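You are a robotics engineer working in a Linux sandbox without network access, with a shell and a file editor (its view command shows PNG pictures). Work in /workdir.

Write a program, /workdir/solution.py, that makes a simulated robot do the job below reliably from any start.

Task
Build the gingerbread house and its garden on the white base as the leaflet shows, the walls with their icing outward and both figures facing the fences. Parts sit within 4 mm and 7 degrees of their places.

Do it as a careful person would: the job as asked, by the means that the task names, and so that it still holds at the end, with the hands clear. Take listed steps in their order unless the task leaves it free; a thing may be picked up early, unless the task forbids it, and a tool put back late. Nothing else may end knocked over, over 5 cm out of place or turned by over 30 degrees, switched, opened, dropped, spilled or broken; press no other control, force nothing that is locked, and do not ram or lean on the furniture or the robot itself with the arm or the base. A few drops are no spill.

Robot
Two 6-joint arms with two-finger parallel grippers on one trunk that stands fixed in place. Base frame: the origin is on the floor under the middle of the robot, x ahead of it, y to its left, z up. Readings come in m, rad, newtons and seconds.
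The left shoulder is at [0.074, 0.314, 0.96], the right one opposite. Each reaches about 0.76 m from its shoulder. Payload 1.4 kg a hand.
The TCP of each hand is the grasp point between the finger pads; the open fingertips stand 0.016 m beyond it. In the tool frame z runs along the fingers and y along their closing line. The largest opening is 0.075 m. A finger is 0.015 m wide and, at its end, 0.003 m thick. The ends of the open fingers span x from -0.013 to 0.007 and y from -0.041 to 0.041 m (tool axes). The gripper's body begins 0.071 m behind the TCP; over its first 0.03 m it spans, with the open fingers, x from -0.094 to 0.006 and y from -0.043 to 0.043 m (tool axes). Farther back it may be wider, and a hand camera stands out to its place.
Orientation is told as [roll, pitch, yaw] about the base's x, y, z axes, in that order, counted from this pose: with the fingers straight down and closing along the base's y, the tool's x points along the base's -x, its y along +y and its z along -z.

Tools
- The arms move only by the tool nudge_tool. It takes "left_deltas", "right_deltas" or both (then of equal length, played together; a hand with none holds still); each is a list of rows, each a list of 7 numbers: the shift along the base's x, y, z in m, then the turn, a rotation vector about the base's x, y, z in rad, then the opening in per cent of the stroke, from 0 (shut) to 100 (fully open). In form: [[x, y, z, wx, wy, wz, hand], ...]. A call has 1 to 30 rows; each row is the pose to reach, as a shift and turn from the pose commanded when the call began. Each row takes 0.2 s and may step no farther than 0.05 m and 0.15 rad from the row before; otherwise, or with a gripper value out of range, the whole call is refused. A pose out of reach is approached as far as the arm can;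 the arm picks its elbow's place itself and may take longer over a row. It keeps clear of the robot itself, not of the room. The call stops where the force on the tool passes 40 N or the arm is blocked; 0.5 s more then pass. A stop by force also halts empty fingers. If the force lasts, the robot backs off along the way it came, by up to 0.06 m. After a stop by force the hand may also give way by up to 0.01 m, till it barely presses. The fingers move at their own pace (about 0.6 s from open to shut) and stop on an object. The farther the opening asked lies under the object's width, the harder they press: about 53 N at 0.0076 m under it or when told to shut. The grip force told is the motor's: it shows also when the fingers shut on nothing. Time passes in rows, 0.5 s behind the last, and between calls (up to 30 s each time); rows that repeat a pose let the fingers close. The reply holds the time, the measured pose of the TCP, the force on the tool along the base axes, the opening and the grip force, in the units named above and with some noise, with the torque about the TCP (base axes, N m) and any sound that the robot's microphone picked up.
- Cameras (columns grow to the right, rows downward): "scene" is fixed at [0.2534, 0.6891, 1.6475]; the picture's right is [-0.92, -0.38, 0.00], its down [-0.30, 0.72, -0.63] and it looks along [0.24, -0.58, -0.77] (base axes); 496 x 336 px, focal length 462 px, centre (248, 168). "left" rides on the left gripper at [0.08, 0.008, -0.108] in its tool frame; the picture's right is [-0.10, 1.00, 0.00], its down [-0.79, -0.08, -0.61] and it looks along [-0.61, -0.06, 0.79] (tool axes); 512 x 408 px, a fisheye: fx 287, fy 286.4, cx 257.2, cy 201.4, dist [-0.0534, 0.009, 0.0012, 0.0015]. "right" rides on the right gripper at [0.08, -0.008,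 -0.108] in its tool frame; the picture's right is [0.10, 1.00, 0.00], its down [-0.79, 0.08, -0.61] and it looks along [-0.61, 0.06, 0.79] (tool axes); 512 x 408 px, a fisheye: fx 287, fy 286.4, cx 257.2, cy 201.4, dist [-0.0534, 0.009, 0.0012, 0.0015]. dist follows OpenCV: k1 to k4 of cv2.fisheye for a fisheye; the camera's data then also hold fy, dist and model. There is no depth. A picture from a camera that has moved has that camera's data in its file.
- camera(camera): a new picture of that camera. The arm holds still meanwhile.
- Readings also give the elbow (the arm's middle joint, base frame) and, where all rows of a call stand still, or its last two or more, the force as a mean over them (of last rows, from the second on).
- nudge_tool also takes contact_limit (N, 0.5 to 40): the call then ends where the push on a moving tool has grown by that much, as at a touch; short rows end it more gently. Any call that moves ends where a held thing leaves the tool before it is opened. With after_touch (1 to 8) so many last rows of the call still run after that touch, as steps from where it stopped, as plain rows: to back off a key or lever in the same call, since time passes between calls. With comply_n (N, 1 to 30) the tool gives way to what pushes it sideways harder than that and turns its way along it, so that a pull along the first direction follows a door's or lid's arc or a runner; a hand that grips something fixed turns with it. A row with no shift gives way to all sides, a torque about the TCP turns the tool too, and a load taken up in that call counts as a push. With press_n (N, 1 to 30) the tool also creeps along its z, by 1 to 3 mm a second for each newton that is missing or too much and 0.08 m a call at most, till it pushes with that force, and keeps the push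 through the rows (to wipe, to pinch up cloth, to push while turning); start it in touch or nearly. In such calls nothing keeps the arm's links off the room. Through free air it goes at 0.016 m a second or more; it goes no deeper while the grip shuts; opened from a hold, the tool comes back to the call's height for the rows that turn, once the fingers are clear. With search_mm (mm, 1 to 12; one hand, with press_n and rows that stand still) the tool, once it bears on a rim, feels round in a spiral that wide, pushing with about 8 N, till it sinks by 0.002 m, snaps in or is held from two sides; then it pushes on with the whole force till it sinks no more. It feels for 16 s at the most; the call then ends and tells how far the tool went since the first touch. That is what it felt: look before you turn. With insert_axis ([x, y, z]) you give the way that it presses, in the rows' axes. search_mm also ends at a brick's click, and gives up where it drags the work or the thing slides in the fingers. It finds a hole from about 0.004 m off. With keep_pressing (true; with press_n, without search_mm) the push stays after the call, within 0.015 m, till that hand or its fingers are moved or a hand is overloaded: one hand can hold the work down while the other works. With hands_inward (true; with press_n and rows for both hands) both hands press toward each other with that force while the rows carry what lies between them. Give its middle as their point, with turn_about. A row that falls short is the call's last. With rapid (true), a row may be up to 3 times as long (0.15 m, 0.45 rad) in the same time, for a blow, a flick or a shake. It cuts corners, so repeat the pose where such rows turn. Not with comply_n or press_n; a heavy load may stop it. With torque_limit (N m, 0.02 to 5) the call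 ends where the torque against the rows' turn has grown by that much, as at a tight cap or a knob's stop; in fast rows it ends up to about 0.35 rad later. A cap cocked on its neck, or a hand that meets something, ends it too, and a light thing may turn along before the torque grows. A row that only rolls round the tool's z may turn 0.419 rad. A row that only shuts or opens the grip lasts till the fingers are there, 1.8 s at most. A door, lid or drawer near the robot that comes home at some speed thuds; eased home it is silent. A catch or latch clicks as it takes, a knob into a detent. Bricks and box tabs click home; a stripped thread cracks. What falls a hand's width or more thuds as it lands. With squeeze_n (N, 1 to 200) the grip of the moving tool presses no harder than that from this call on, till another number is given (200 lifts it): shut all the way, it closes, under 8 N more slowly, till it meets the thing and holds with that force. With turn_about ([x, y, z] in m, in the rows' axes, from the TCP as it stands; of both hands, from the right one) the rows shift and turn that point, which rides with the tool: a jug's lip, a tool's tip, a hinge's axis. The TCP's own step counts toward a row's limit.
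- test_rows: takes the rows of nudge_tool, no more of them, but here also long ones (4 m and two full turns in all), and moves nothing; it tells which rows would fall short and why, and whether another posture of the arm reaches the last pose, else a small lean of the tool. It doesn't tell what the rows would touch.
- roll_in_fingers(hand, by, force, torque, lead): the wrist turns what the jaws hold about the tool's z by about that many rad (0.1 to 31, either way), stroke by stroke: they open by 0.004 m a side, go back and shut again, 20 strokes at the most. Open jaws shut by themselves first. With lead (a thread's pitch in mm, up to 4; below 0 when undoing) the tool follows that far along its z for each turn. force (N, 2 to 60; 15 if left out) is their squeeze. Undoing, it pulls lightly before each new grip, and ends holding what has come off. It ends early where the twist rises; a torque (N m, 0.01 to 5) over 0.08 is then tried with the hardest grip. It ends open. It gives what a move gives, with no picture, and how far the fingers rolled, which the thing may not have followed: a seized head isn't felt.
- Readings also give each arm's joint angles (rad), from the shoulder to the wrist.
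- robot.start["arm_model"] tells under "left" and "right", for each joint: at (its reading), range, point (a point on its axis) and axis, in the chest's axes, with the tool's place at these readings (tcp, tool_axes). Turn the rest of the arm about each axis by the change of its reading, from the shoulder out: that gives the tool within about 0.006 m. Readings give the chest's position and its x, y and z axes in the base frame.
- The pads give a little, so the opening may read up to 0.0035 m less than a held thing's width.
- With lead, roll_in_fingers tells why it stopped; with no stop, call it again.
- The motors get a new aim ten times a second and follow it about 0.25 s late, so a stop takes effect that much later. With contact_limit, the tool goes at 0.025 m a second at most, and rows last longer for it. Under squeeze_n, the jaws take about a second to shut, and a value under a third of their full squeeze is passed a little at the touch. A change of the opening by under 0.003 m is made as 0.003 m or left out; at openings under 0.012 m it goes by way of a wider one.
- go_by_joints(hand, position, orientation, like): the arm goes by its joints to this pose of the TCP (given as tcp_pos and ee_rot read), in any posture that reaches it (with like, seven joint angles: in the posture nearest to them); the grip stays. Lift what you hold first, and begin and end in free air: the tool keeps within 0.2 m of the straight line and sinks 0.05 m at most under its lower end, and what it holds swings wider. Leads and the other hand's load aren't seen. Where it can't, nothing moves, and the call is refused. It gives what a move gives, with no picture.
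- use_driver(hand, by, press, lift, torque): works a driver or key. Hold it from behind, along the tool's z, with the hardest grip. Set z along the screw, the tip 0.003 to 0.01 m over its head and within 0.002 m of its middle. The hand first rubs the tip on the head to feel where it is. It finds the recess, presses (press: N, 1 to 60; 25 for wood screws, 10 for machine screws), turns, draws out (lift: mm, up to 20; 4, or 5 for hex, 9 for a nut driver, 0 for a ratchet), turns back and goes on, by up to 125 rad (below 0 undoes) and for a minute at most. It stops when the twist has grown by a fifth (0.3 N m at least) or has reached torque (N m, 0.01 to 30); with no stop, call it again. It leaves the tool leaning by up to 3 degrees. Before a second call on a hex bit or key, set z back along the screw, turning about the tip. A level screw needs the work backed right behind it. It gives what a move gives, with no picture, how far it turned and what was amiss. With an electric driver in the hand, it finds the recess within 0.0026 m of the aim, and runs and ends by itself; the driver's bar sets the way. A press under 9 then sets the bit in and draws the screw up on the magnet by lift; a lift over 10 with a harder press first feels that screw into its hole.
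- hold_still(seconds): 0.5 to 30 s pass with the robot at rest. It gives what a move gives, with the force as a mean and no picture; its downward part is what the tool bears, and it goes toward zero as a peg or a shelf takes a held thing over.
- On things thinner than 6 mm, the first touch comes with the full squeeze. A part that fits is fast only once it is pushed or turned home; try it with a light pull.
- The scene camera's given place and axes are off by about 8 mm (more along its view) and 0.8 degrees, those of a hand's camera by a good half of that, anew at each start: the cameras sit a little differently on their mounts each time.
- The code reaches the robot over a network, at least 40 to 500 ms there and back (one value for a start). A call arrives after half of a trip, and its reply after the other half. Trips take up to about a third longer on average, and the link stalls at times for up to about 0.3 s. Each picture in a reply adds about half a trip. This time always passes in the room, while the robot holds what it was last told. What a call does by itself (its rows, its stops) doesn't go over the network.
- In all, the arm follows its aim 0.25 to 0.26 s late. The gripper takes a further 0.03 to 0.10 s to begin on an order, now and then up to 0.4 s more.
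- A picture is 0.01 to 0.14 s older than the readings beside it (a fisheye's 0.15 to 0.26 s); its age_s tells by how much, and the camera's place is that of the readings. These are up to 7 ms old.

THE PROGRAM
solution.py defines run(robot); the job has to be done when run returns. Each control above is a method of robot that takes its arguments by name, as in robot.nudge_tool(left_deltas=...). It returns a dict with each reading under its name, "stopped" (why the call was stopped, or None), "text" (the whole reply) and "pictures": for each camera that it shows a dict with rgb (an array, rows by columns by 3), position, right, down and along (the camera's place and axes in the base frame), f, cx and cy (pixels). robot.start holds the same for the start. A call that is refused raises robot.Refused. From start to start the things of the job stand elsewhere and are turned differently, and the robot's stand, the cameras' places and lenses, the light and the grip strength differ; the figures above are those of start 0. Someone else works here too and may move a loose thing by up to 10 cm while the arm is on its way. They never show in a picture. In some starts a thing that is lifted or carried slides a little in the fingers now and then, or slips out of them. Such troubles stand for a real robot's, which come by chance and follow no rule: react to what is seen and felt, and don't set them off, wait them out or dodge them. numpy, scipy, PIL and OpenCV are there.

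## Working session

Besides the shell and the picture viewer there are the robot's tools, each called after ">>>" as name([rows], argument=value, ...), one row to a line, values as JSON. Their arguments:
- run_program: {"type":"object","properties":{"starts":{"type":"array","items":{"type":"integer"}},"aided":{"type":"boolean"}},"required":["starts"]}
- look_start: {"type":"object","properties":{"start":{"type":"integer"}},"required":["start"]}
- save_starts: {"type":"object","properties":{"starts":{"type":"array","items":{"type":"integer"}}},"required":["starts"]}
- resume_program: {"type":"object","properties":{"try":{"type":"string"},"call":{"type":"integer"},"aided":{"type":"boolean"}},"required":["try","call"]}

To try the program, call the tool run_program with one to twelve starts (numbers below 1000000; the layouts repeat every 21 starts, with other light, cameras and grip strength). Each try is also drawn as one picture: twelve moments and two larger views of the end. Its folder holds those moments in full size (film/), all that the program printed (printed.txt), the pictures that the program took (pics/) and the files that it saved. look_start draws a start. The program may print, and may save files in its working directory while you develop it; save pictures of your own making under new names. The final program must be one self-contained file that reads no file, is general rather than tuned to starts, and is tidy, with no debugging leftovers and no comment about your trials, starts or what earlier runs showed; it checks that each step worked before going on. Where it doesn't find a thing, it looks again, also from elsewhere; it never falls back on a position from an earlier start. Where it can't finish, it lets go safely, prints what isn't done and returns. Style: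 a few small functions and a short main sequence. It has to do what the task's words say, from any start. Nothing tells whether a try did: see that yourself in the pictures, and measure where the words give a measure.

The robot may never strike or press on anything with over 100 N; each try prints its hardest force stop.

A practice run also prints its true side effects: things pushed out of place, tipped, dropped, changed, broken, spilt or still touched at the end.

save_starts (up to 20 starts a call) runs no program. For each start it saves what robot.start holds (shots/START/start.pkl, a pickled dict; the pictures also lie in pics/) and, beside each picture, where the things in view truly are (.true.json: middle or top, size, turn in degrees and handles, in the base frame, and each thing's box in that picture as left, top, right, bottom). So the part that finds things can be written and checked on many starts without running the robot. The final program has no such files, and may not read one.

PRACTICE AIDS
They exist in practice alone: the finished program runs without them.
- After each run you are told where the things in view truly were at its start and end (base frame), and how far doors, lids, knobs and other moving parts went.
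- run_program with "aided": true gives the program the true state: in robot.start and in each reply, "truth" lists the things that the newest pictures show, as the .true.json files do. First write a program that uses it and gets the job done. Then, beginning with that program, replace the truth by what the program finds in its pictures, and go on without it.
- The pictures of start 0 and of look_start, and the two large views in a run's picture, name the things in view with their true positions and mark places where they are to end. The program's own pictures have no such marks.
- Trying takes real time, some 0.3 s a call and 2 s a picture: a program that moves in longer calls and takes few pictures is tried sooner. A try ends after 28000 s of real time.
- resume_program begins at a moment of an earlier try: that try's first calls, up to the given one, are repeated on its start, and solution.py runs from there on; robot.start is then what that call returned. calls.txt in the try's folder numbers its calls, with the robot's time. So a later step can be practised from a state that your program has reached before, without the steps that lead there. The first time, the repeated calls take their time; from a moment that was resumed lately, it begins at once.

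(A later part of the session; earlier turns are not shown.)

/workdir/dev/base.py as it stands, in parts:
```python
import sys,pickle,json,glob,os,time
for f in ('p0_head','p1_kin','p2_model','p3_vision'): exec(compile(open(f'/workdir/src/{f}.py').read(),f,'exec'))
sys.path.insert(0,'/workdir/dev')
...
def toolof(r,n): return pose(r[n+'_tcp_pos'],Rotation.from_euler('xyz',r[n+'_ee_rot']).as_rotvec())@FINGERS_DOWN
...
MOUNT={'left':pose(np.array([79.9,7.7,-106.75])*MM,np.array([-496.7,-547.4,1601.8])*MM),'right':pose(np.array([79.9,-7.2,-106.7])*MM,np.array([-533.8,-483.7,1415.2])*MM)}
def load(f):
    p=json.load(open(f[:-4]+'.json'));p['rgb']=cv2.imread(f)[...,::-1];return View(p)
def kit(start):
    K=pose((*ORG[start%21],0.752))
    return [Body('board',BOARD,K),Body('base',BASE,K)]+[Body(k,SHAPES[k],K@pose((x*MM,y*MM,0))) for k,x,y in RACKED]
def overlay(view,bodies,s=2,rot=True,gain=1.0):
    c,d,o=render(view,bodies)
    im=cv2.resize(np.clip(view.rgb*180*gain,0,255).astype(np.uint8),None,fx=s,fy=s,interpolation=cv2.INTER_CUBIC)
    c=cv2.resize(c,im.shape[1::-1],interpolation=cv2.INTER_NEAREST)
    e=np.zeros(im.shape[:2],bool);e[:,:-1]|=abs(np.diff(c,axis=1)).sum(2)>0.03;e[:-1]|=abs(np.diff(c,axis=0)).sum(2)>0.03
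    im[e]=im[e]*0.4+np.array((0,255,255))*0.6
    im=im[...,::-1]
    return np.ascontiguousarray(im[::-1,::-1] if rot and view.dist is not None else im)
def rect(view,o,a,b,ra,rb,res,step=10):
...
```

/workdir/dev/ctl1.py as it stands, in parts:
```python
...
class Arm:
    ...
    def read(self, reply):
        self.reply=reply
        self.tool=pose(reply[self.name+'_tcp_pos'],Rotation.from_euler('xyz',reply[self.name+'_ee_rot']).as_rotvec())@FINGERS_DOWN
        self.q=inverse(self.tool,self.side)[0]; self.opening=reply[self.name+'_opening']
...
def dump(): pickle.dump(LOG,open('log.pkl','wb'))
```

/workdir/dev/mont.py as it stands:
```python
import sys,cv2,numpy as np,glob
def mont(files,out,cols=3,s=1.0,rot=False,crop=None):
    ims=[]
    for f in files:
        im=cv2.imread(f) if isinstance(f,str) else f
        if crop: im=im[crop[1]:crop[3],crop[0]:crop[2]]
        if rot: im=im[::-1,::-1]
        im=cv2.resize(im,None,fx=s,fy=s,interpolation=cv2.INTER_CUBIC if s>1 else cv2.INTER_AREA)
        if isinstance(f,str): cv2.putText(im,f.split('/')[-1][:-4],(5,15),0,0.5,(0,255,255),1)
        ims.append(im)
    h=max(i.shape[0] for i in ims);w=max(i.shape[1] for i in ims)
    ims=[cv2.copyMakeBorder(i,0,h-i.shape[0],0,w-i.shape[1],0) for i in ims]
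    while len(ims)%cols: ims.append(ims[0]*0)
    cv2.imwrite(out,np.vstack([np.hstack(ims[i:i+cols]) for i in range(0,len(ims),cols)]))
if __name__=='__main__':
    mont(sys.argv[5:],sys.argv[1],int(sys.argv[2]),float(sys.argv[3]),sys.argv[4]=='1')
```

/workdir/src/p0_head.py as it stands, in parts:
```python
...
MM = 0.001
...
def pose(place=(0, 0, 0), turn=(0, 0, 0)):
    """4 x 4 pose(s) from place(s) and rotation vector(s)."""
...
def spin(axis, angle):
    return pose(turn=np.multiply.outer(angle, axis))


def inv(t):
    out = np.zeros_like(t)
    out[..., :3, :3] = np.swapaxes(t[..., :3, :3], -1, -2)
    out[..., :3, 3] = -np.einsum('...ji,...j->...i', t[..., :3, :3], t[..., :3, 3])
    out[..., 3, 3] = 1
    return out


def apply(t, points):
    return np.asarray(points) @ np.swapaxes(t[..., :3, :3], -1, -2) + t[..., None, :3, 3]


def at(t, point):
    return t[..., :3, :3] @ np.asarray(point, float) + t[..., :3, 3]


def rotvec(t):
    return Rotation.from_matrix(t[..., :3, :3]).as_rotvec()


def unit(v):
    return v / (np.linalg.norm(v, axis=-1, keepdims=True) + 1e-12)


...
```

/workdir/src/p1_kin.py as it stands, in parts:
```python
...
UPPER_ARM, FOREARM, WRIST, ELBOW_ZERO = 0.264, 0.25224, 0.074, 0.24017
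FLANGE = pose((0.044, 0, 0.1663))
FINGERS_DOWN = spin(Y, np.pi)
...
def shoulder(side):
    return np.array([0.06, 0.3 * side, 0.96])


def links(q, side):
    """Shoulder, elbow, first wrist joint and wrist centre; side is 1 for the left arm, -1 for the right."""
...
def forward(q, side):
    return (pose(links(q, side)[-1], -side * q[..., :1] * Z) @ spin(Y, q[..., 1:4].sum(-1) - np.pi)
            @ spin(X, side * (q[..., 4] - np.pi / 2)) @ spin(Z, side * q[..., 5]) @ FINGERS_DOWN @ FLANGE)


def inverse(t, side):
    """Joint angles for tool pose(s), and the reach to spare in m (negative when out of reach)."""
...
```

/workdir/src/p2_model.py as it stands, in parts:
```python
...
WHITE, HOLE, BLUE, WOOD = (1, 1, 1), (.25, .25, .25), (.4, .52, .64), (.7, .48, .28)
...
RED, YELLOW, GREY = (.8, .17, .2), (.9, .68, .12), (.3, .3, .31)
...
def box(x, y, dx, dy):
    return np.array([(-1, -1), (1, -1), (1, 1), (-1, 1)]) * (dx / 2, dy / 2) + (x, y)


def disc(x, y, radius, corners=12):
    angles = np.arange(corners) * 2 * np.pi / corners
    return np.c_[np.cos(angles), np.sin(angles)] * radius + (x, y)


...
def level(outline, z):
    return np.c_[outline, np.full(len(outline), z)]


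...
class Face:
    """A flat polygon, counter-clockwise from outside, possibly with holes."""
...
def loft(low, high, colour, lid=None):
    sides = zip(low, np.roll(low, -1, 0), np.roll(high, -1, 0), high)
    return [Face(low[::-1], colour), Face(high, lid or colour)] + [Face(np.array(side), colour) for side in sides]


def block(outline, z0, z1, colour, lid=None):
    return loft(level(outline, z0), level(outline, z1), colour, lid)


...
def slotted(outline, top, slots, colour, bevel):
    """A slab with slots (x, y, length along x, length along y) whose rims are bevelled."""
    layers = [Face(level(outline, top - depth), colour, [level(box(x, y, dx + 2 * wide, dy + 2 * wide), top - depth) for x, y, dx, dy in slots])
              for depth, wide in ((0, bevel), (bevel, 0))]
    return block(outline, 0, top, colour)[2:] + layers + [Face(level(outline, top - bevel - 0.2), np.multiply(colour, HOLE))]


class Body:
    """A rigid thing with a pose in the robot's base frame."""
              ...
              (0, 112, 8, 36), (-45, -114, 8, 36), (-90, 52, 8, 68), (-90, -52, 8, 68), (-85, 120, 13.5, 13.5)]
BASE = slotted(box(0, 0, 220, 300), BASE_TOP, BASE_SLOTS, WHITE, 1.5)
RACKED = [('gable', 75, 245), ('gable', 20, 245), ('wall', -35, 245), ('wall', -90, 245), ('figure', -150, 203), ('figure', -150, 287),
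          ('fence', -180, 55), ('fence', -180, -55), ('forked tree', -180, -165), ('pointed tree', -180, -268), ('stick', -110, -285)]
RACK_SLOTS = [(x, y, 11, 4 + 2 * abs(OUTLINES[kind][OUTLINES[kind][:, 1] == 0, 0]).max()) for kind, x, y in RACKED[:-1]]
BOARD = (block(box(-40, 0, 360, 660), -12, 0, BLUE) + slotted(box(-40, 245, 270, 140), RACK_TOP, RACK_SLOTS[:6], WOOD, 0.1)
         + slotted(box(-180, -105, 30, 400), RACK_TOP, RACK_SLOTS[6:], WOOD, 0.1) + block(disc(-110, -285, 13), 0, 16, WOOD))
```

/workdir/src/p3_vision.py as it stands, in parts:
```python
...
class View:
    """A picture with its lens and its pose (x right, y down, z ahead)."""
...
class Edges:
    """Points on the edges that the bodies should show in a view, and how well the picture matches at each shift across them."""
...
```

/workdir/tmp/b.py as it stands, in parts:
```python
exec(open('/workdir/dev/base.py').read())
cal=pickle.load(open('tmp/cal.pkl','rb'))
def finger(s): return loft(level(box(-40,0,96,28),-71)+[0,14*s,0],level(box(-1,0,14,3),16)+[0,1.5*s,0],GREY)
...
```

View /workdir/tmp/m.png

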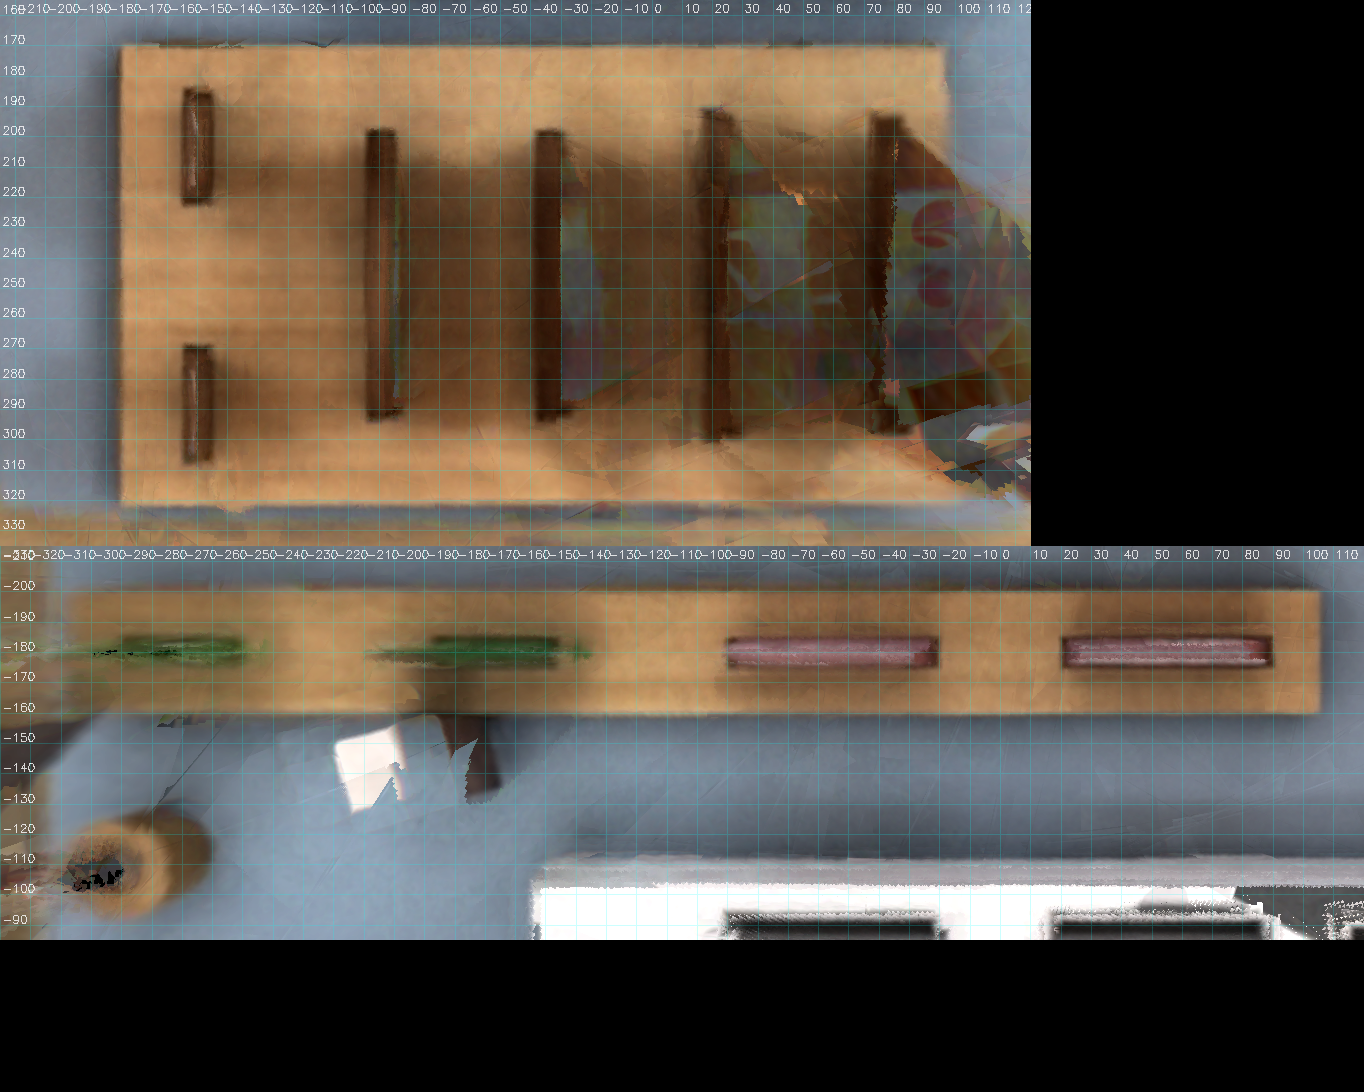

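```bash
cd /workdir && python3 - <<'EOF'
s=open('src/p2_model.py').read()
s=s.replace("(x, y, 11, 4 + 2 *","(x, y, 10, 3 + 2 *").replace("box(-40, 245, 270, 140)","box(-39, 245, 272, 150)").replace("box(-180, -105, 30, 400)","box(-180, -100, 40, 410)").replace("disc(-110, -285, 13)","disc(-110, -285, 15)")
open('src/p2_model.py','w').write(s)
s=open('dev/base.py').read()
s=s.replace("exec(compile(open(f'/workdir/src/{f}.py').read(),f,'exec'))","exec(compile(open(f'/workdir/src/{f}.py').read().replace('        self.colour = np.array(colour, np.float32)','        self.colour = np.array(colour, np.float32);self.corners=[corners,*holes]'),f,'exec'))")
open('dev/base.py','w').write(s)
EOF
cat > dev/edgeres.py <<'EOF'
def residuals(views_bodies_masks,reach=5):
    R={}
    for v,B,H in views_bodies_masks:
        e=Edges(v,B,H,reach);sh=(np.arange(e.score.shape[1])-e.score.shape[1]//2)*0.5
        k=np.clip((e.score-0.004*sh**2).argmax(1),1,len(sh)-2);r=np.arange(len(k));a,p,c=(e.score[r,k+d] for d in(-1,0,1))
        f=sh[k]+0.5*np.clip((c-a)/np.maximum(4*p-2*a-2*c,1e-6),-1,1)
        for i,b in enumerate(B):
            m=(e.owner==i)&(p>0.7)
            R.setdefault(b.name,[b,[]])[1].append(np.c_[apply(inv(b.pose),e.points[m])*1e3,e.slope[m]@b.pose[:3,:3]*1e-3,f[m]])
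    return {k:(b,np.vstack(v)) for k,(b,v) in R.items()}
def report(R,names,minlen=12,minn=25,thr=0.25):
    for n in names:
        b,D=R[n];seen=set()
        for f in b.faces:
            for L in f.corners:
                for a,c in zip(L,np.roll(L,-1,0)):
                    key=tuple(np.round(a+c,1));l=np.linalg.norm(c-a)
                    if key in seen or l<minlen: continue
                    seen.add(key);t=(c-a)/l;d=D[:,:3]-a;s=d@t;m=(s>1.5)&(s<l-1.5)&(np.linalg.norm(d-s[:,None]*t,axis=1)<0.8)
                    if m.sum()<minn: continue
                    J=D[m,3:6];J=J-np.outer(J@t,t);y=D[m,6];w=np.ones(len(y))
                    for _ in range(8):
                        x=np.linalg.solve(J.T*w@J+np.eye(3)*2,J.T*w@y);w=1/(1+((y-J@x)/0.6)**2)
                    if np.linalg.norm(x)>thr: print(n,a,c,m.sum(),'off',x,'res %.2f'%np.median(abs(y-J@x)))
EOF
cat > tmp/a.py <<'EOF'
exec(open('/workdir/dev/base.py').read());exec(open('/workdir/dev/edgeres.py').read())
def finger(s): return loft(level(box(-40,0,96,28),-71)+[0,14*s,0],level(box(-1,0,14,3),16)+[0,1.5*s,0],GREY)
BODYH=block(box(-42,0,100,90),-101,-71,GREY)+block(disc(-44,0,32),-170,-101,GREY)
def hand(T,op): return [Body('h',BODYH,T)]+[Body('f',finger(s),T@pose((0,s*op/2,0))) for s in (1,-1)]
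cal=pickle.load(open('tmp/cal.pkl','rb'));A=[];out=[]
for st,f,nom,p,ag in cal:
    v=load(f);v.pose=p;B=kit(st);T=p@inv(MOUNT['left']);H=hand(T,0.075)
    fit([v],B,H,[([v]+H,T,np.diag([.007]*3+[.035]*3))],(4,3));A.append((v,B,H));out.append((st,f,nom,v.pose,ag))
pickle.dump(out,open('tmp/cal.pkl','wb'))
R=residuals(A)
report(R,['base','board'],30,60,0.35)
report(R,['gable','wall','fence'],6,40,0.35)
EOF
python3 tmp/a.py
```

```text
base [ -9.  -54.5  22. ] [-9.  54.5 22. ] 102 off [-0.7  0.   0.1] res 0.24
base [-20.   54.5  22. ] [-20.  -54.5  22. ] 174 off [ 0.5  0.  -0.4] res 0.19
base [-84.5  16.5  22. ] [-84.5  87.5  22. ] 101 off [-0.6  0.   0. ] res 0.21
base [-84.5 -87.5  22. ] [-84.5 -16.5  22. ] 147 off [-0.7  0.  -0. ] res 0.28
base [-95.5 -16.5  22. ] [-95.5 -87.5  22. ] 213 off [ 0.4  0.  -0.4] res 0.14
base [110.  150.   20.5] [-110.   150.    20.5] 141 off [ 0.   0.5 -0. ] res 0.26
base [-110.   150.    20.5] [-110.  -150.    20.5] 277 off [ 0.1  0.  -1.1] res 0.32
base [-86.   18.   20.5] [-86.   86.   20.5] 77 off [-0.4  0.  -0.1] res 0.30
base [110.  150.   20.3] [-110.   150.    20.3] 146 off [0.  0.5 0. ] res 0.26
base [-110.   150.    20.3] [-110.  -150.    20.3] 258 off [ 0.1  0.  -1.1] res 0.32
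gable [ -3.5 -60.   63. ] [ -3.5   0.  110. ] 201 off [ 0.2  0.3 -0.3] res 0.14
gable [ -3.8 -54.6  60.8] [ -3.8  -2.6 103.8] 414 off [-0.   0.3 -0.4] res 0.27
fence [ -3.5 -33.   37.5] [-3.5 33.  37.5] 74 off [-0.7  0.  -0.2] res 0.32
fence [ 3.5 33.  37.5] [  3.5 -33.   37.5] 87 off [-0.1  0.  -0.7] res 0.56
```

```bash
cd /workdir && python3 - <<'EOF'
s=open('src/p2_model.py').read()
s=s.replace("""    layers = [Face(level(outline, top - depth), colour, [level(box(x, y, dx + 2 * wide, dy + 2 * wide), top - depth) for x, y, dx, dy in slots])
              for depth, wide in ((0, bevel), (bevel, 0))]
    return block(outline, 0, top, colour)[2:] + layers + [Face(level(outline, top - bevel - 0.2), np.multiply(colour, HOLE))]
""","""    inside = outline + 4 * np.sign(outline.mean(0) - outline)
    layers = [Face(level(edge, z), colour, [level(box(x, y, dx + wider, dy + wider), z) for x, y, dx, dy in slots])
              for edge, z, wider in ((outline, top, 2 * bevel), (inside, top - bevel, 0))]
    return block(outline, 0, top, colour)[2:] + layers + [Face(level(inside, top - bevel - 0.2), np.multiply(colour, HOLE))]
""").replace("BASE_SLOTS, WHITE, 1.5)","BASE_SLOTS, WHITE, 1.2)")
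open('src/p2_model.py','w').write(s)
EOF
python3 tmp/a.py; cat > tmp/c.py <<'EOF'
exec(open('/workdir/dev/base.py').read())
from scipy.optimize import least_squares
cal=pickle.load(open('tmp/cal.pkl','rb'))
def height(q,side):
    L=links(q,side);T=forward(q,side)
    return 1.2*(L[0]+L[1])[...,2]/2+0.9*(L[1]+L[2])[...,2]/2+0.35*(L[2]+L[3])[...,2]/2+0.35*L[3][...,2]+0.7*at(T,[-0.04,0,-0.085])[...,2]
def torque(q,side): return -9.81*(height(q[:,None]+np.eye(6)*1e-4,side)-height(q,side)[:,None])/1e-4
import matplotlib;matplotlib.use('Agg');import matplotlib.pyplot as plt
fig,ax=plt.subplots(4,6,figsize=(18,11))
for r,st in enumerate((14,3)):
    D=[c for c in cal if c[0]==st];N=np.array([c[2] for c in D]);C=np.array([c[3] for c in D])
    q=inverse(N@inv(MOUNT['left']),1)[0];tau=torque(q,1);dr=np.sign(np.diff(q,axis=0,prepend=q[:1]))
    def model(x,F):
        dq=np.einsum('njk,jk->nj',F,x[12:].reshape(6,-1))
        return pose(x[:3],x[3:6])@forward(q+dq,1)@MOUNT['left']@pose(x[6:9],x[9:12])
    def res(x,F):
        d=inv(model(x,F))@C;return np.r_[(d[:,:3,3]/0.0005).ravel(),(rotvec(d)/0.002).ravel(),x[:3]/0.002,x[3:6]/0.002,x[6:9]/0.005,x[9:12]/0.01,x[12:]/0.05]
    one=np.ones_like(q)
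    for name,F in (('off',[one]),('off+tau',[one,tau]),('+dir',[one,tau,dr]),('+sgn',[one,tau,np.tanh(tau/0.05)]),('+q',[one,tau,q]),('sincos',[one,tau,np.sin(q),np.cos(q)]),('all',[one,tau,dr,np.tanh(tau/0.05),np.sin(q),np.cos(q)])):
        F=np.stack(F,-1);s=least_squares(res,np.zeros(12+6*F.shape[-1]),args=(F,));n=len(q)*3
        print(st,name,'rms mm %.2f mrad %.2f'%(s.fun[:n].std()*0.5,s.fun[n:2*n].std()*2),s.x[:12]*1e3)
        if name in('+dir','+sgn','all'): print(s.x[12:].reshape(6,-1).T*1e3)
        if name=='+sgn': x=s.x
    dq=inverse(inv(pose(x[:3],x[3:6]))@C@inv(MOUNT['left']@pose(x[6:9],x[9:12])),1)[0]-q
    for j in range(6):
        ax[2*r,j].scatter(tau[:,j],dq[:,j]*1e3,c=dr[:,j],cmap='bwr');ax[2*r+1,j].scatter(q[:,j],dq[:,j]*1e3,c=dr[:,j],cmap='bwr')
plt.tight_layout();plt.savefig('tmp/m.png',dpi=80)
EOF
python3 tmp/c.py
```

```text
base [ -9.3 -54.2  22. ] [-9.3 54.2 22. ] 157 off [-0.7  0.   0.4] res 0.23
base [-19.7  54.2  22. ] [-19.7 -54.2  22. ] 109 off [ 0.5  0.  -0.3] res 0.22
base [-15.7 -49.7  22. ] [ 85.7 -49.7  22. ] 187 off [ 0.  -0.  -0.5] res 0.14
base [-84.8  16.8  22. ] [-84.8  87.2  22. ] 210 off [-0.7  0.  -0.1] res 0.24
base [-84.8 -87.2  22. ] [-84.8 -16.8  22. ] 175 off [-0.7  0.   0. ] res 0.30
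base [-95.2 -16.8  22. ] [-95.2 -87.2  22. ] 140 off [ 0.4  0.  -0.4] res 0.15
gable [ -3.5 -60.   63. ] [ -3.5   0.  110. ] 206 off [ 0.1  0.2 -0.3] res 0.10
gable [ -3.8 -54.6  60.8] [ -3.8  -2.6 103.8] 409 off [-0.   0.3 -0.4] res 0.25
fence [ -3.5 -33.   37.5] [-3.5 33.  37.5] 65 off [-0.6  0.  -0.2] res 0.43
fence [ 3.5 33.  37.5] [  3.5 -33.   37.5] 93 off [-0.   0.  -0.5] res 0.58Traceback (most recent call last):
  File "/workdir/tmp/c.py", line 8, in <module>
    import matplotlib;matplotlib.use('Agg');import matplotlib.pyplot as plt
    ^^^^^^^^^^^^^^^^^
ModuleNotFoundError: No module named 'matplotlib'
```

```bash
cd /workdir && cat >> dev/base.py <<'EOF'
def scatter(x,y,c=None,size=(300,220),title=''):
    im=np.full((size[1],size[0],3),255,np.uint8);x=np.array(x,float);y=np.array(y,float)
    x0,x1,y0,y1=x.min(),x.max()+1e-9,y.min(),y.max()+1e-9
    for i in range(len(x)):
        cv2.circle(im,(int(15+(x[i]-x0)/(x1-x0)*(size[0]-30)),int(size[1]-20-(y[i]-y0)/(y1-y0)*(size[1]-40))),3,(0,0,255) if c is not None and c[i]>0 else (255,0,0),-1)
    cv2.putText(im,'%s y %.1f..%.1f'%(title,y0,y1),(4,12),0,0.42,(0,0,0),1);cv2.putText(im,'x %.2f..%.2f'%(x0,x1),(4,size[1]-4),0,0.42,(0,0,0),1);cv2.rectangle(im,(0,0),(size[0]-1,size[1]-1),(0,0,0))
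    return im
EOF
python3 - <<'EOF'
s=open('/workdir/tmp/c.py').read()
s=s.replace("import matplotlib;matplotlib.use('Agg');import matplotlib.pyplot as plt\nfig,ax=plt.subplots(4,6,figsize=(18,11))","ims=[]")
s=s[:s.index("    for j in range(6):\n        ax")]+"""    ims+=[scatter(tau[:,j],dq[:,j]*1e3,dr[:,j],title='tau J%d'%(j+1)) for j in range(6)]+[scatter(q[:,j],dq[:,j]*1e3,dr[:,j],title='q J%d'%(j+1)) for j in range(6)]
mont(ims,'tmp/m.png',6)
"""
open('/workdir/tmp/c.py','w').write(s)
EOF
python3 tmp/c.py
```

```text
14 off rms mm 0.91 mrad 2.55 [10.6  8.  -5.5 10.9 -4.9 -2.7 -0.9 -2.8 -2.3 -1.1  1.5  2.3]
14 off+tau rms mm 0.88 mrad 2.47 [10.   7.  -6.5 10.  -4.  -2.6 -0.8 -2.8 -2.4 -1.2  1.3  2.1]
14 +dir rms mm 0.83 mrad 2.47 [10.3  7.  -6.8 10.  -4.4 -2.6 -0.8 -2.6 -2.6 -1.2  1.3  2.2]
[[ -5.1  -2.3 -14.   46.2   4.  -13.7]
 [  0.    0.6   1.    2.9  -2.9  13.5]
 [ -1.2  -0.3  -0.5  -0.4  -0.1  -0.6]]
14 +sgn rms mm 0.88 mrad 2.43 [ 9.6  7.  -6.4 10.  -3.5 -2.4 -0.9 -2.8 -2.4 -1.2  1.1  2. ]
[[ -4.7  -2.2  -6.5  45.4   4.6 -13.6]
 [ -0.    0.7   1.1   3.8 -11.3  -1.1]
 [  0.   -2.2  -6.5  -0.1   2.    1.4]]
14 +q rms mm 0.87 mrad 2.29 [10.3  6.3 -8.3  9.7 -3.8 -2.7 -0.8 -2.4 -2.9 -1.1  1.1  1.9]
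14 sincos rms mm 0.85 mrad 2.31 [ 9.9  6.3 -8.4  9.7 -3.3 -2.6 -0.8 -2.4 -2.9 -1.2  1.   2. ]
14 all rms mm 0.82 mrad 2.21 [ 9.4  6.7 -8.3  9.8 -2.9 -2.4 -0.9 -2.6 -2.5 -1.2  0.9  1.8]
[[ -8.   -1.2 -13.3  62.8  -0.8 -14.2]
 [ -0.    0.3   2.   -7.7  -7.8  -1. ]
 [ -1.5  -0.6  -0.7  -0.2   0.   -0.1]
 [  0.   -1.2 -13.3   1.    1.5  -0.2]
 [  4.1   4.7   5.  -13.1   6.7  -0.7]
 [  2.2  -3.5   0.5   4.3  -0.3   1.6]]
3 off rms mm 0.86 mrad 2.37 [  5.7   8.8  -0.1   9.7 -12.6  -1.2   0.3   3.8   3.3   5.4   0.9   1.3]
3 off+tau rms mm 0.79 mrad 2.22 [  5.7   7.8  -2.8   9.  -11.7  -1.2   0.3   3.9   3.2   5.6   0.5   1. ]
3 +dir rms mm 0.76 mrad 2.15 [  6.1   7.7  -3.    8.9 -12.3  -1.3   0.3   4.1   2.9   5.5   0.5   1.1]
[[  0.9  -2.7   4.7 -25.5   7.9 -14.3]
 [ -0.    1.    0.2   3.7  -1.7  19.3]
 [ -1.    0.2   0.1  -0.1  -0.   -0.8]]
3 +sgn rms mm 0.79 mrad 2.15 [  5.4   7.9  -2.8   9.1 -11.4  -1.1   0.3   3.9   3.2   5.6   0.4   1. ]
[[  1.   -3.    5.3 -15.9   8.5 -14.2]
 [ -0.    1.1  -0.7   5.5 -12.4   1.9]
 [ -0.   -3.    5.3 -10.8   2.2   3.7]]
3 +q rms mm 0.76 mrad 2.15 [  5.5   7.6  -3.6   8.8 -11.6  -1.2   0.3   4.    2.9   5.6   0.5   1.1]
3 sincos rms mm 0.74 mrad 2.14 [  5.3   8.   -3.4   9.1 -11.1  -1.1   0.3   4.    2.9   5.7   0.4   0.9]
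3 all rms mm 0.72 mrad 1.94 [  4.6   8.2  -3.8   9.4 -10.4  -0.9   0.3   4.    2.9   6.2   0.3   0.9]
[[-14.6  -3.6  -3.9 -14.    6.3 -14.9]
 [  0.    0.7   2.8 -10.7   5.7   2.6]
 [ -1.1   0.2  -0.2  -0.2   0.3  -0.4]
 [ -0.   -3.6  -3.9  -8.    3.6  -3.1]
 [  9.9   5.   -3.   -4.7   3.   -1.8]
 [ 13.7   1.2   0.4  16.4 -11.8   1.1]]
```

View /workdir/tmp/m.png

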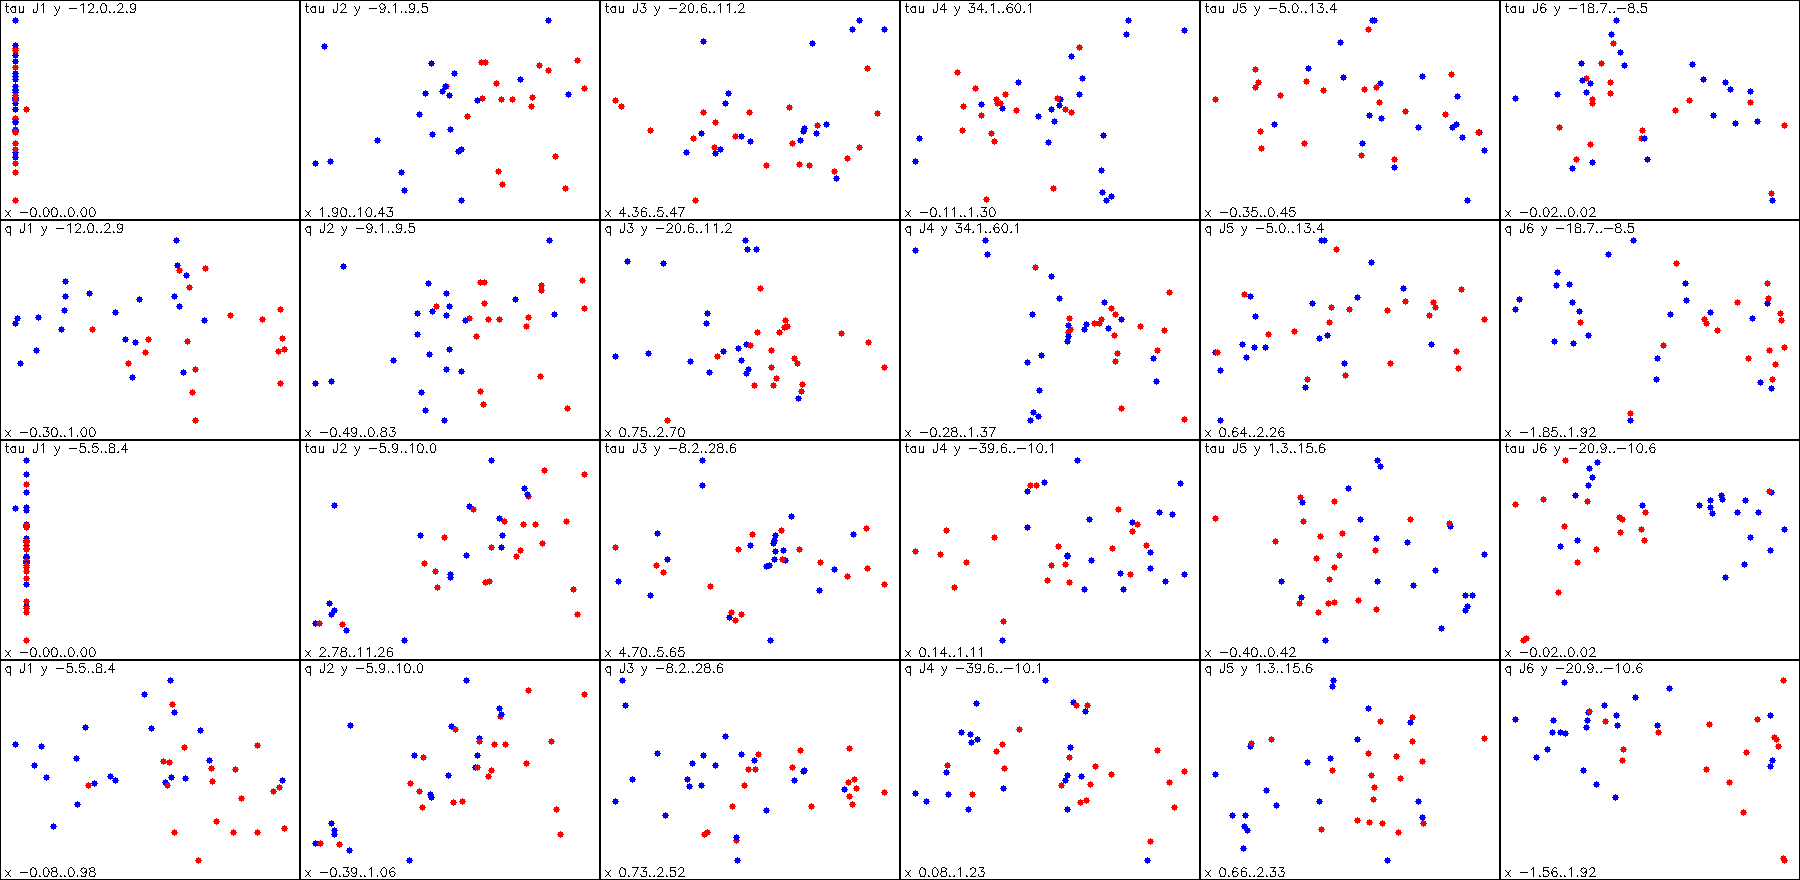

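```bash
cd /workdir && cat > tmp/c.py <<'EOF'
exec(open('/workdir/dev/base.py').read())
from scipy.optimize import least_squares
cal=pickle.load(open('tmp/cal.pkl','rb'))
def height(q,side):
    L=links(q,side);T=forward(q,side)
    return 1.2*(L[0]+L[1])[...,2]/2+0.9*(L[1]+L[2])[...,2]/2+0.35*(L[2]+L[3])[...,2]/2+0.35*L[3][...,2]+0.7*at(T,[-0.04,0,-0.085])[...,2]
def torque(q,side): return -9.81*(height(q[:,None]+np.eye(6)*1e-4,side)-height(q,side)[:,None])/1e-4
def chain(q,side,E):
    steps=[pose(shoulder(side))@E[0]@spin(Z,-side*q[:,0]),pose((0.02,0,0))@E[1]@spin(Y,q[:,1]),pose((0,0,UPPER_ARM))@E[2]@spin(Y,q[:,2]-ELBOW_ZERO),
      pose((0,0,FOREARM))@E[3]@spin(Y,q[:,3]+ELBOW_ZERO),pose((0,0,WRIST))@spin(Y,-np.pi)@E[4]@spin(X,side*(q[:,4]-np.pi/2)),E[5]@spin(Z,side*q[:,5])]
    t=np.eye(4)
    for s in steps: t=t@s
    return t@FINGERS_DOWN@FLANGE
for r,st in enumerate((14,3)):
    D=[c for c in cal if c[0]==st];N=np.array([c[2] for c in D]);C=np.array([c[3] for c in D])
    q=inverse(N@inv(MOUNT['left']),1)[0];tau=torque(q,1);dr=np.sign(np.diff(q,axis=0,prepend=q[:1]))
    assert abs(chain(q,1,[np.eye(4)]*6)-forward(q,1)).max()<1e-6
    one=np.ones_like(q)
    def run(name,F,pe,show=False):
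        F=np.stack(F,-1);pe=np.array(pe)
        def res(x):
            e=x[:42].reshape(7,6)*pe;E=pose(e[:,:3],e[:,3:]);dq=np.einsum('njk,jk->nj',F,x[42:].reshape(6,-1))*0.03
            d=inv(chain(q+dq,1,E)@MOUNT['left']@E[6])@C;return np.r_[(d[:,:3,3]/0.0005).ravel(),(rotvec(d)/0.002).ravel(),x]
        s=least_squares(res,np.zeros(42+6*F.shape[-1]));n=len(q)*3
        print(st,name,'rms mm',s.fun[:n].reshape(-1,3).std(0)*5,'/10 mrad',s.fun[n:2*n].reshape(-1,3).std(0)*2,'cost %.0f'%s.cost)
        if show: print((s.x[:42].reshape(7,6)*pe*1e3)[pe.sum(1)>0]);print(s.x[42:].reshape(6,-1).T*30)
    z=[0]*6;m=[.005]*3+[.01]*3;b=[.01]*3+[.02]*3;l=[.002]*3+[.01]*3
    run('mount',[one],[z]*6+[m])
    run('base',[one],[b]+[z]*5+[m],1)
    run('base tau',[one,tau],[b]+[z]*5+[m],1)
    run('base tau dir',[one,tau,dr],[b]+[z]*5+[m])
    run('all',[one],[b]+[l]*5+[m],1)
    run('all tau dir',[one,tau,dr],[b]+[l]*5+[m],1)
    run('all tau dir sincos',[one,tau,dr,np.sin(q),np.cos(q)],[b]+[l]*5+[m])
EOF
python3 tmp/c.py
```

```text
14 mount rms mm [20.1 21.8 13.8] /10 mrad [3.7 3.  3.9] cost 1046
14 base rms mm [ 9.9 10.1  6.2] /10 mrad [2.3 2.8 2.5] cost 290
[[ 7.1 -2.4 -2.7 12.5 -7.   0.8]
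 [-0.7 -2.7 -2.4 -1.1  1.   2.8]]
[[ -1.7   3.5  -5.6  44.3   1.  -11.9]]
14 base tau rms mm [ 9.6 10.   5.2] /10 mrad [2.3 2.9 2.1] cost 267
[[ 7.7 -2.5 -4.5 11.2 -7.9  0.6]
 [-0.7 -2.7 -2.6 -1.1  0.9  2.6]]
[[ -1.3  -4.4  -3.5  48.    2.  -11.3]
 [ -0.    0.8  -1.    5.    0.3   6.7]]
14 base tau dir rms mm [9.7 8.8 4.5] /10 mrad [2.5 2.7 2.1] cost 245
14 all rms mm [9.2 8.6 4.6] /10 mrad [2.4 2.4 2.5] cost 238
[[ 9.7 -2.8 -5.5 11.8 -7.   1.2]
 [-2.1 -0.3 -0.2 -3.6  0.5  0.4]
 [ 0.2 -0.3  0.6 -1.4 -1.  -1.3]
 [-0.9 -0.3 -1.4  0.3  4.4  0.4]
 [ 0.  -0.3 -1.1  0.6  4.5 -2.3]
 [ 0.  -0.8  0.3  0.5 -1.7 -1.2]
 [-0.6 -1.7 -3.7 -0.7  1.1  2.7]]
[[ -2.6   4.3  -8.7  39.6   4.9 -11.2]]
14 all tau dir rms mm [9.2 8.1 4.4] /10 mrad [2.5 2.3 2.2] cost 220
[[ 8.9 -2.4 -5.  10.3 -6.9  1.5]
 [-1.1 -0.3 -0.2 -0.3 -0.3  0.5]
 [ 0.1 -0.3  0.5  0.1 -0.7 -1.3]
 [-0.8 -0.3 -0.7  1.4  4.4 -0.8]
 [-0.  -0.3 -1.7  0.4  4.4 -2.3]
 [-0.  -1.   0.2  0.4 -2.4 -1.2]
 [-0.6 -1.9 -3.4 -0.8  1.   2.6]]
[[ -3.5  -2.2  -6.2  39.8   3.4 -10.6]
 [ -0.    0.6  -0.2   4.    0.2  16.1]
 [ -1.1  -0.2  -0.4  -0.3  -0.   -0.2]]
14 all tau dir sincos rms mm [8.6 7.9 4.5] /10 mrad [2.2 2.  2.3] cost 201
3 mount rms mm [18.3 24.2 18.4] /10 mrad [4.3 4.6 4.7] cost 1323
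3 base rms mm [7.4 9.5 8.3] /10 mrad [2.8 2.3 1.7] cost 255
[[ -5.6  -0.3   3.1  11.3 -15.2  -0.7]
 [  0.4   3.9   3.2   5.5   0.4   1.8]]
[[  1.5   8.8  13.1 -33.5   5.2 -11.7]]
3 base tau rms mm [7.1 9.5 6.1] /10 mrad [2.5 2.5 1.4] cost 218
[[ -4.7  -0.7  -0.2  10.  -15.4  -0.8]
 [  0.4   4.    3.1   5.8   0.1   1.6]]
[[  1.8  -4.1  15.2 -25.8   6.1 -11.8]
 [  0.    1.   -1.6   6.   -0.2  42.6]]
3 base tau dir rms mm [6.9 8.8 5.8] /10 mrad [2.6 2.3 1.3] cost 197
3 all rms mm [6.7 8.5 6.1] /10 mrad [2.6 2.1 1.9] cost 200
[[ -3.   -1.5  -1.7  11.4 -15.5  -0.9]
 [ -2.9  -0.1  -0.1  -0.9   1.3  -0.2]
 [  0.3  -0.1   1.2  -0.2  -0.4   0.6]
 [  0.2  -0.1  -0.3   1.3  -1.7  -0.5]
 [ -0.3  -0.1   1.    0.6  -2.3  -0.7]
 [ -0.3   0.1   0.2   0.6  -1.9  -1.1]
 [  0.4   4.6   2.3   5.9   0.7   1.7]]
[[  1.9  12.   -3.7 -15.5   5.5  -9.8]]
3 all tau dir rms mm [6.7 8.1 5.6] /10 mrad [2.5 1.8 1.5] cost 174
[[ -3.7  -1.1  -2.2  10.5 -14.5  -0.8]
 [ -1.2   0.1  -0.1   2.3   0.7  -0.2]
 [  0.    0.1   0.7  -0.    0.6   0.4]
 [  0.3   0.1  -0.    1.1  -1.4  -2. ]
 [ -0.4   0.1   1.2   0.6  -2.1   0.3]
 [ -0.4  -0.3   0.2   0.6  -3.6  -1.2]
 [  0.4   4.6   2.3   6.    0.3   1.6]]
[[  1.8   6.3   5.1 -12.4   5.1 -10.8]
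 [  0.    0.5  -2.3   2.9  -0.3  37.4]
 [ -1.1   0.5   0.3  -0.1  -0.1  -0.7]]
3 all tau dir sincos rms mm [6.2 7.8 5.1] /10 mrad [2.4 1.6 1.6] cost 158
```

```bash
cd /workdir && cat > tmp/d.py <<'EOF'
exec(open('/workdir/dev/base.py').read())
log=pickle.load(open('runs/008_start3/log.pkl','rb'))
S=[e for e in log if e[0]=='snap']
ims=[]
for e in S[-2:]:
    v=View(e[4]['pictures']['right']);T=toolof(e[3],'left');v.pose=inv(T)@v.pose;v.rgb=v.rgb**0.6*1.2
    print(v.pose[:3,3],e[3]['left_opening'])
    if len(ims)==0: ims.append(rect(v,(0,-0.012,0),-X,Z,(-120,130),(-290,40),0.36))
    else: ims.append(rect(v,(-0.0,0,0),unit(np.array([-v.pose[1,3],v.pose[0,3],0])),Z,(-110,110),(-290,40),0.36))
mont(ims,'tmp/m.png',2)
EOF
python3 tmp/d.py
```

```text
[-0.  -0.3 -0. ] 0.022
[-0.3 -0.1 -0. ] 0.022
```

View /workdir/tmp/m.png

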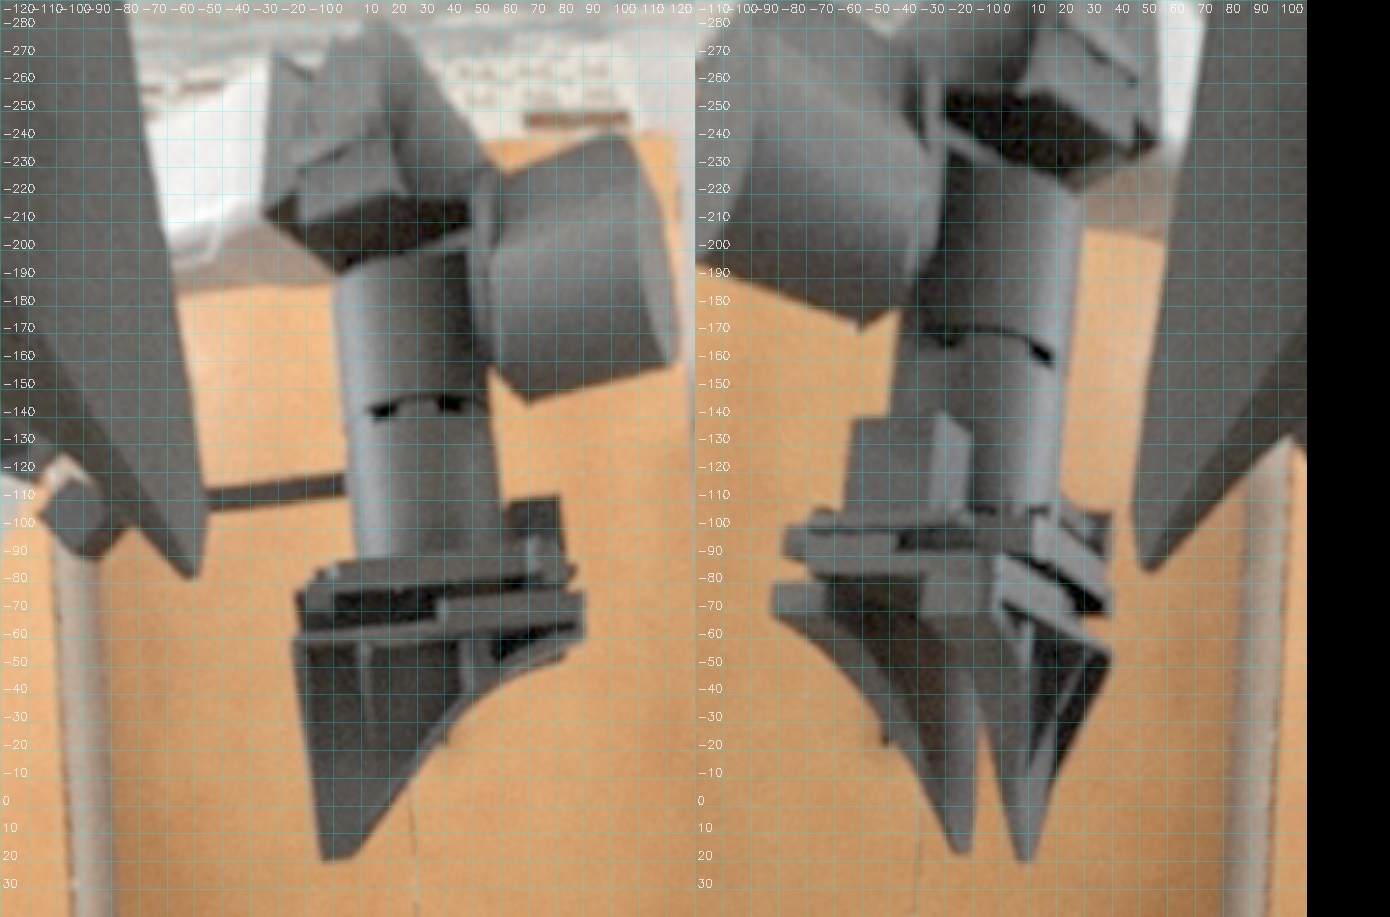

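```bash
cd /workdir && cat >> src/p2_model.py <<'EOF'


def finger(side):
    """A finger of the shut hand in the tool's frame, from its sections (z, far x, inner y, outer y)."""
    sections = [level(box((far + 6.5) / 2, side * (inner + outer) / 2, 6.5 - far, outer - inner), z)
                for z, far, inner, outer in ((-71, -93, 2.5, 24), (-57, -93, 2.5, 24), (-35, -50, 1.7, 19), (16, -6, 0, 3))]
    return [face for a, b in zip(sections, sections[1:]) for face in loft(a, b, GREY)]


FINGERS = [finger(1), finger(-1)]
PALM = (block(box(-44, 0, 100, 86), -92, -71, GREY) + block(disc(-44, 0, 30), -200, -92, GREY) + block(box(-80, 0, 24, 44), -122, -92, GREY)
        + block(box(35, 0, 100, 22), -122, -110, GREY) + block(box(88, 0, 32, 44), -130, -96, GREY)[:0])
EOF
cat > tmp/d.py <<'EOF'
exec(open('/workdir/dev/base.py').read())
log=pickle.load(open('runs/008_start3/log.pkl','rb'))
S=[e for e in log if e[0]=='snap' and e[1]=='left']
ims=[]
for e in (S[8],S[10],S[12]):
    v=View(e[4]['pictures']['left']);v.pose=MOUNT['left']@pose(np.array([.4,4,3.1])*MM,np.array([5.6,.3,1.7])*MM);op=e[3]['left_opening'];print(op)
    H=[Body('f',f,pose((0,s*op/2,0))) for f,s in zip(FINGERS,(1,-1))]+[Body('p',PALM[:26],np.eye(4))]
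    v.rgb=v.rgb**0.7
    ims.append(overlay(v,H,3)[:800,120:1350] if op>0.05 else overlay(v,H,3)[150:800,270:1170])
cv2.imwrite('tmp/m.png',np.vstack([cv2.copyMakeBorder(ims[0],0,0,0,570,0),np.hstack(ims[1:])]))
EOF
python3 tmp/d.py
```

```text
0.075
0.023
0.0
```

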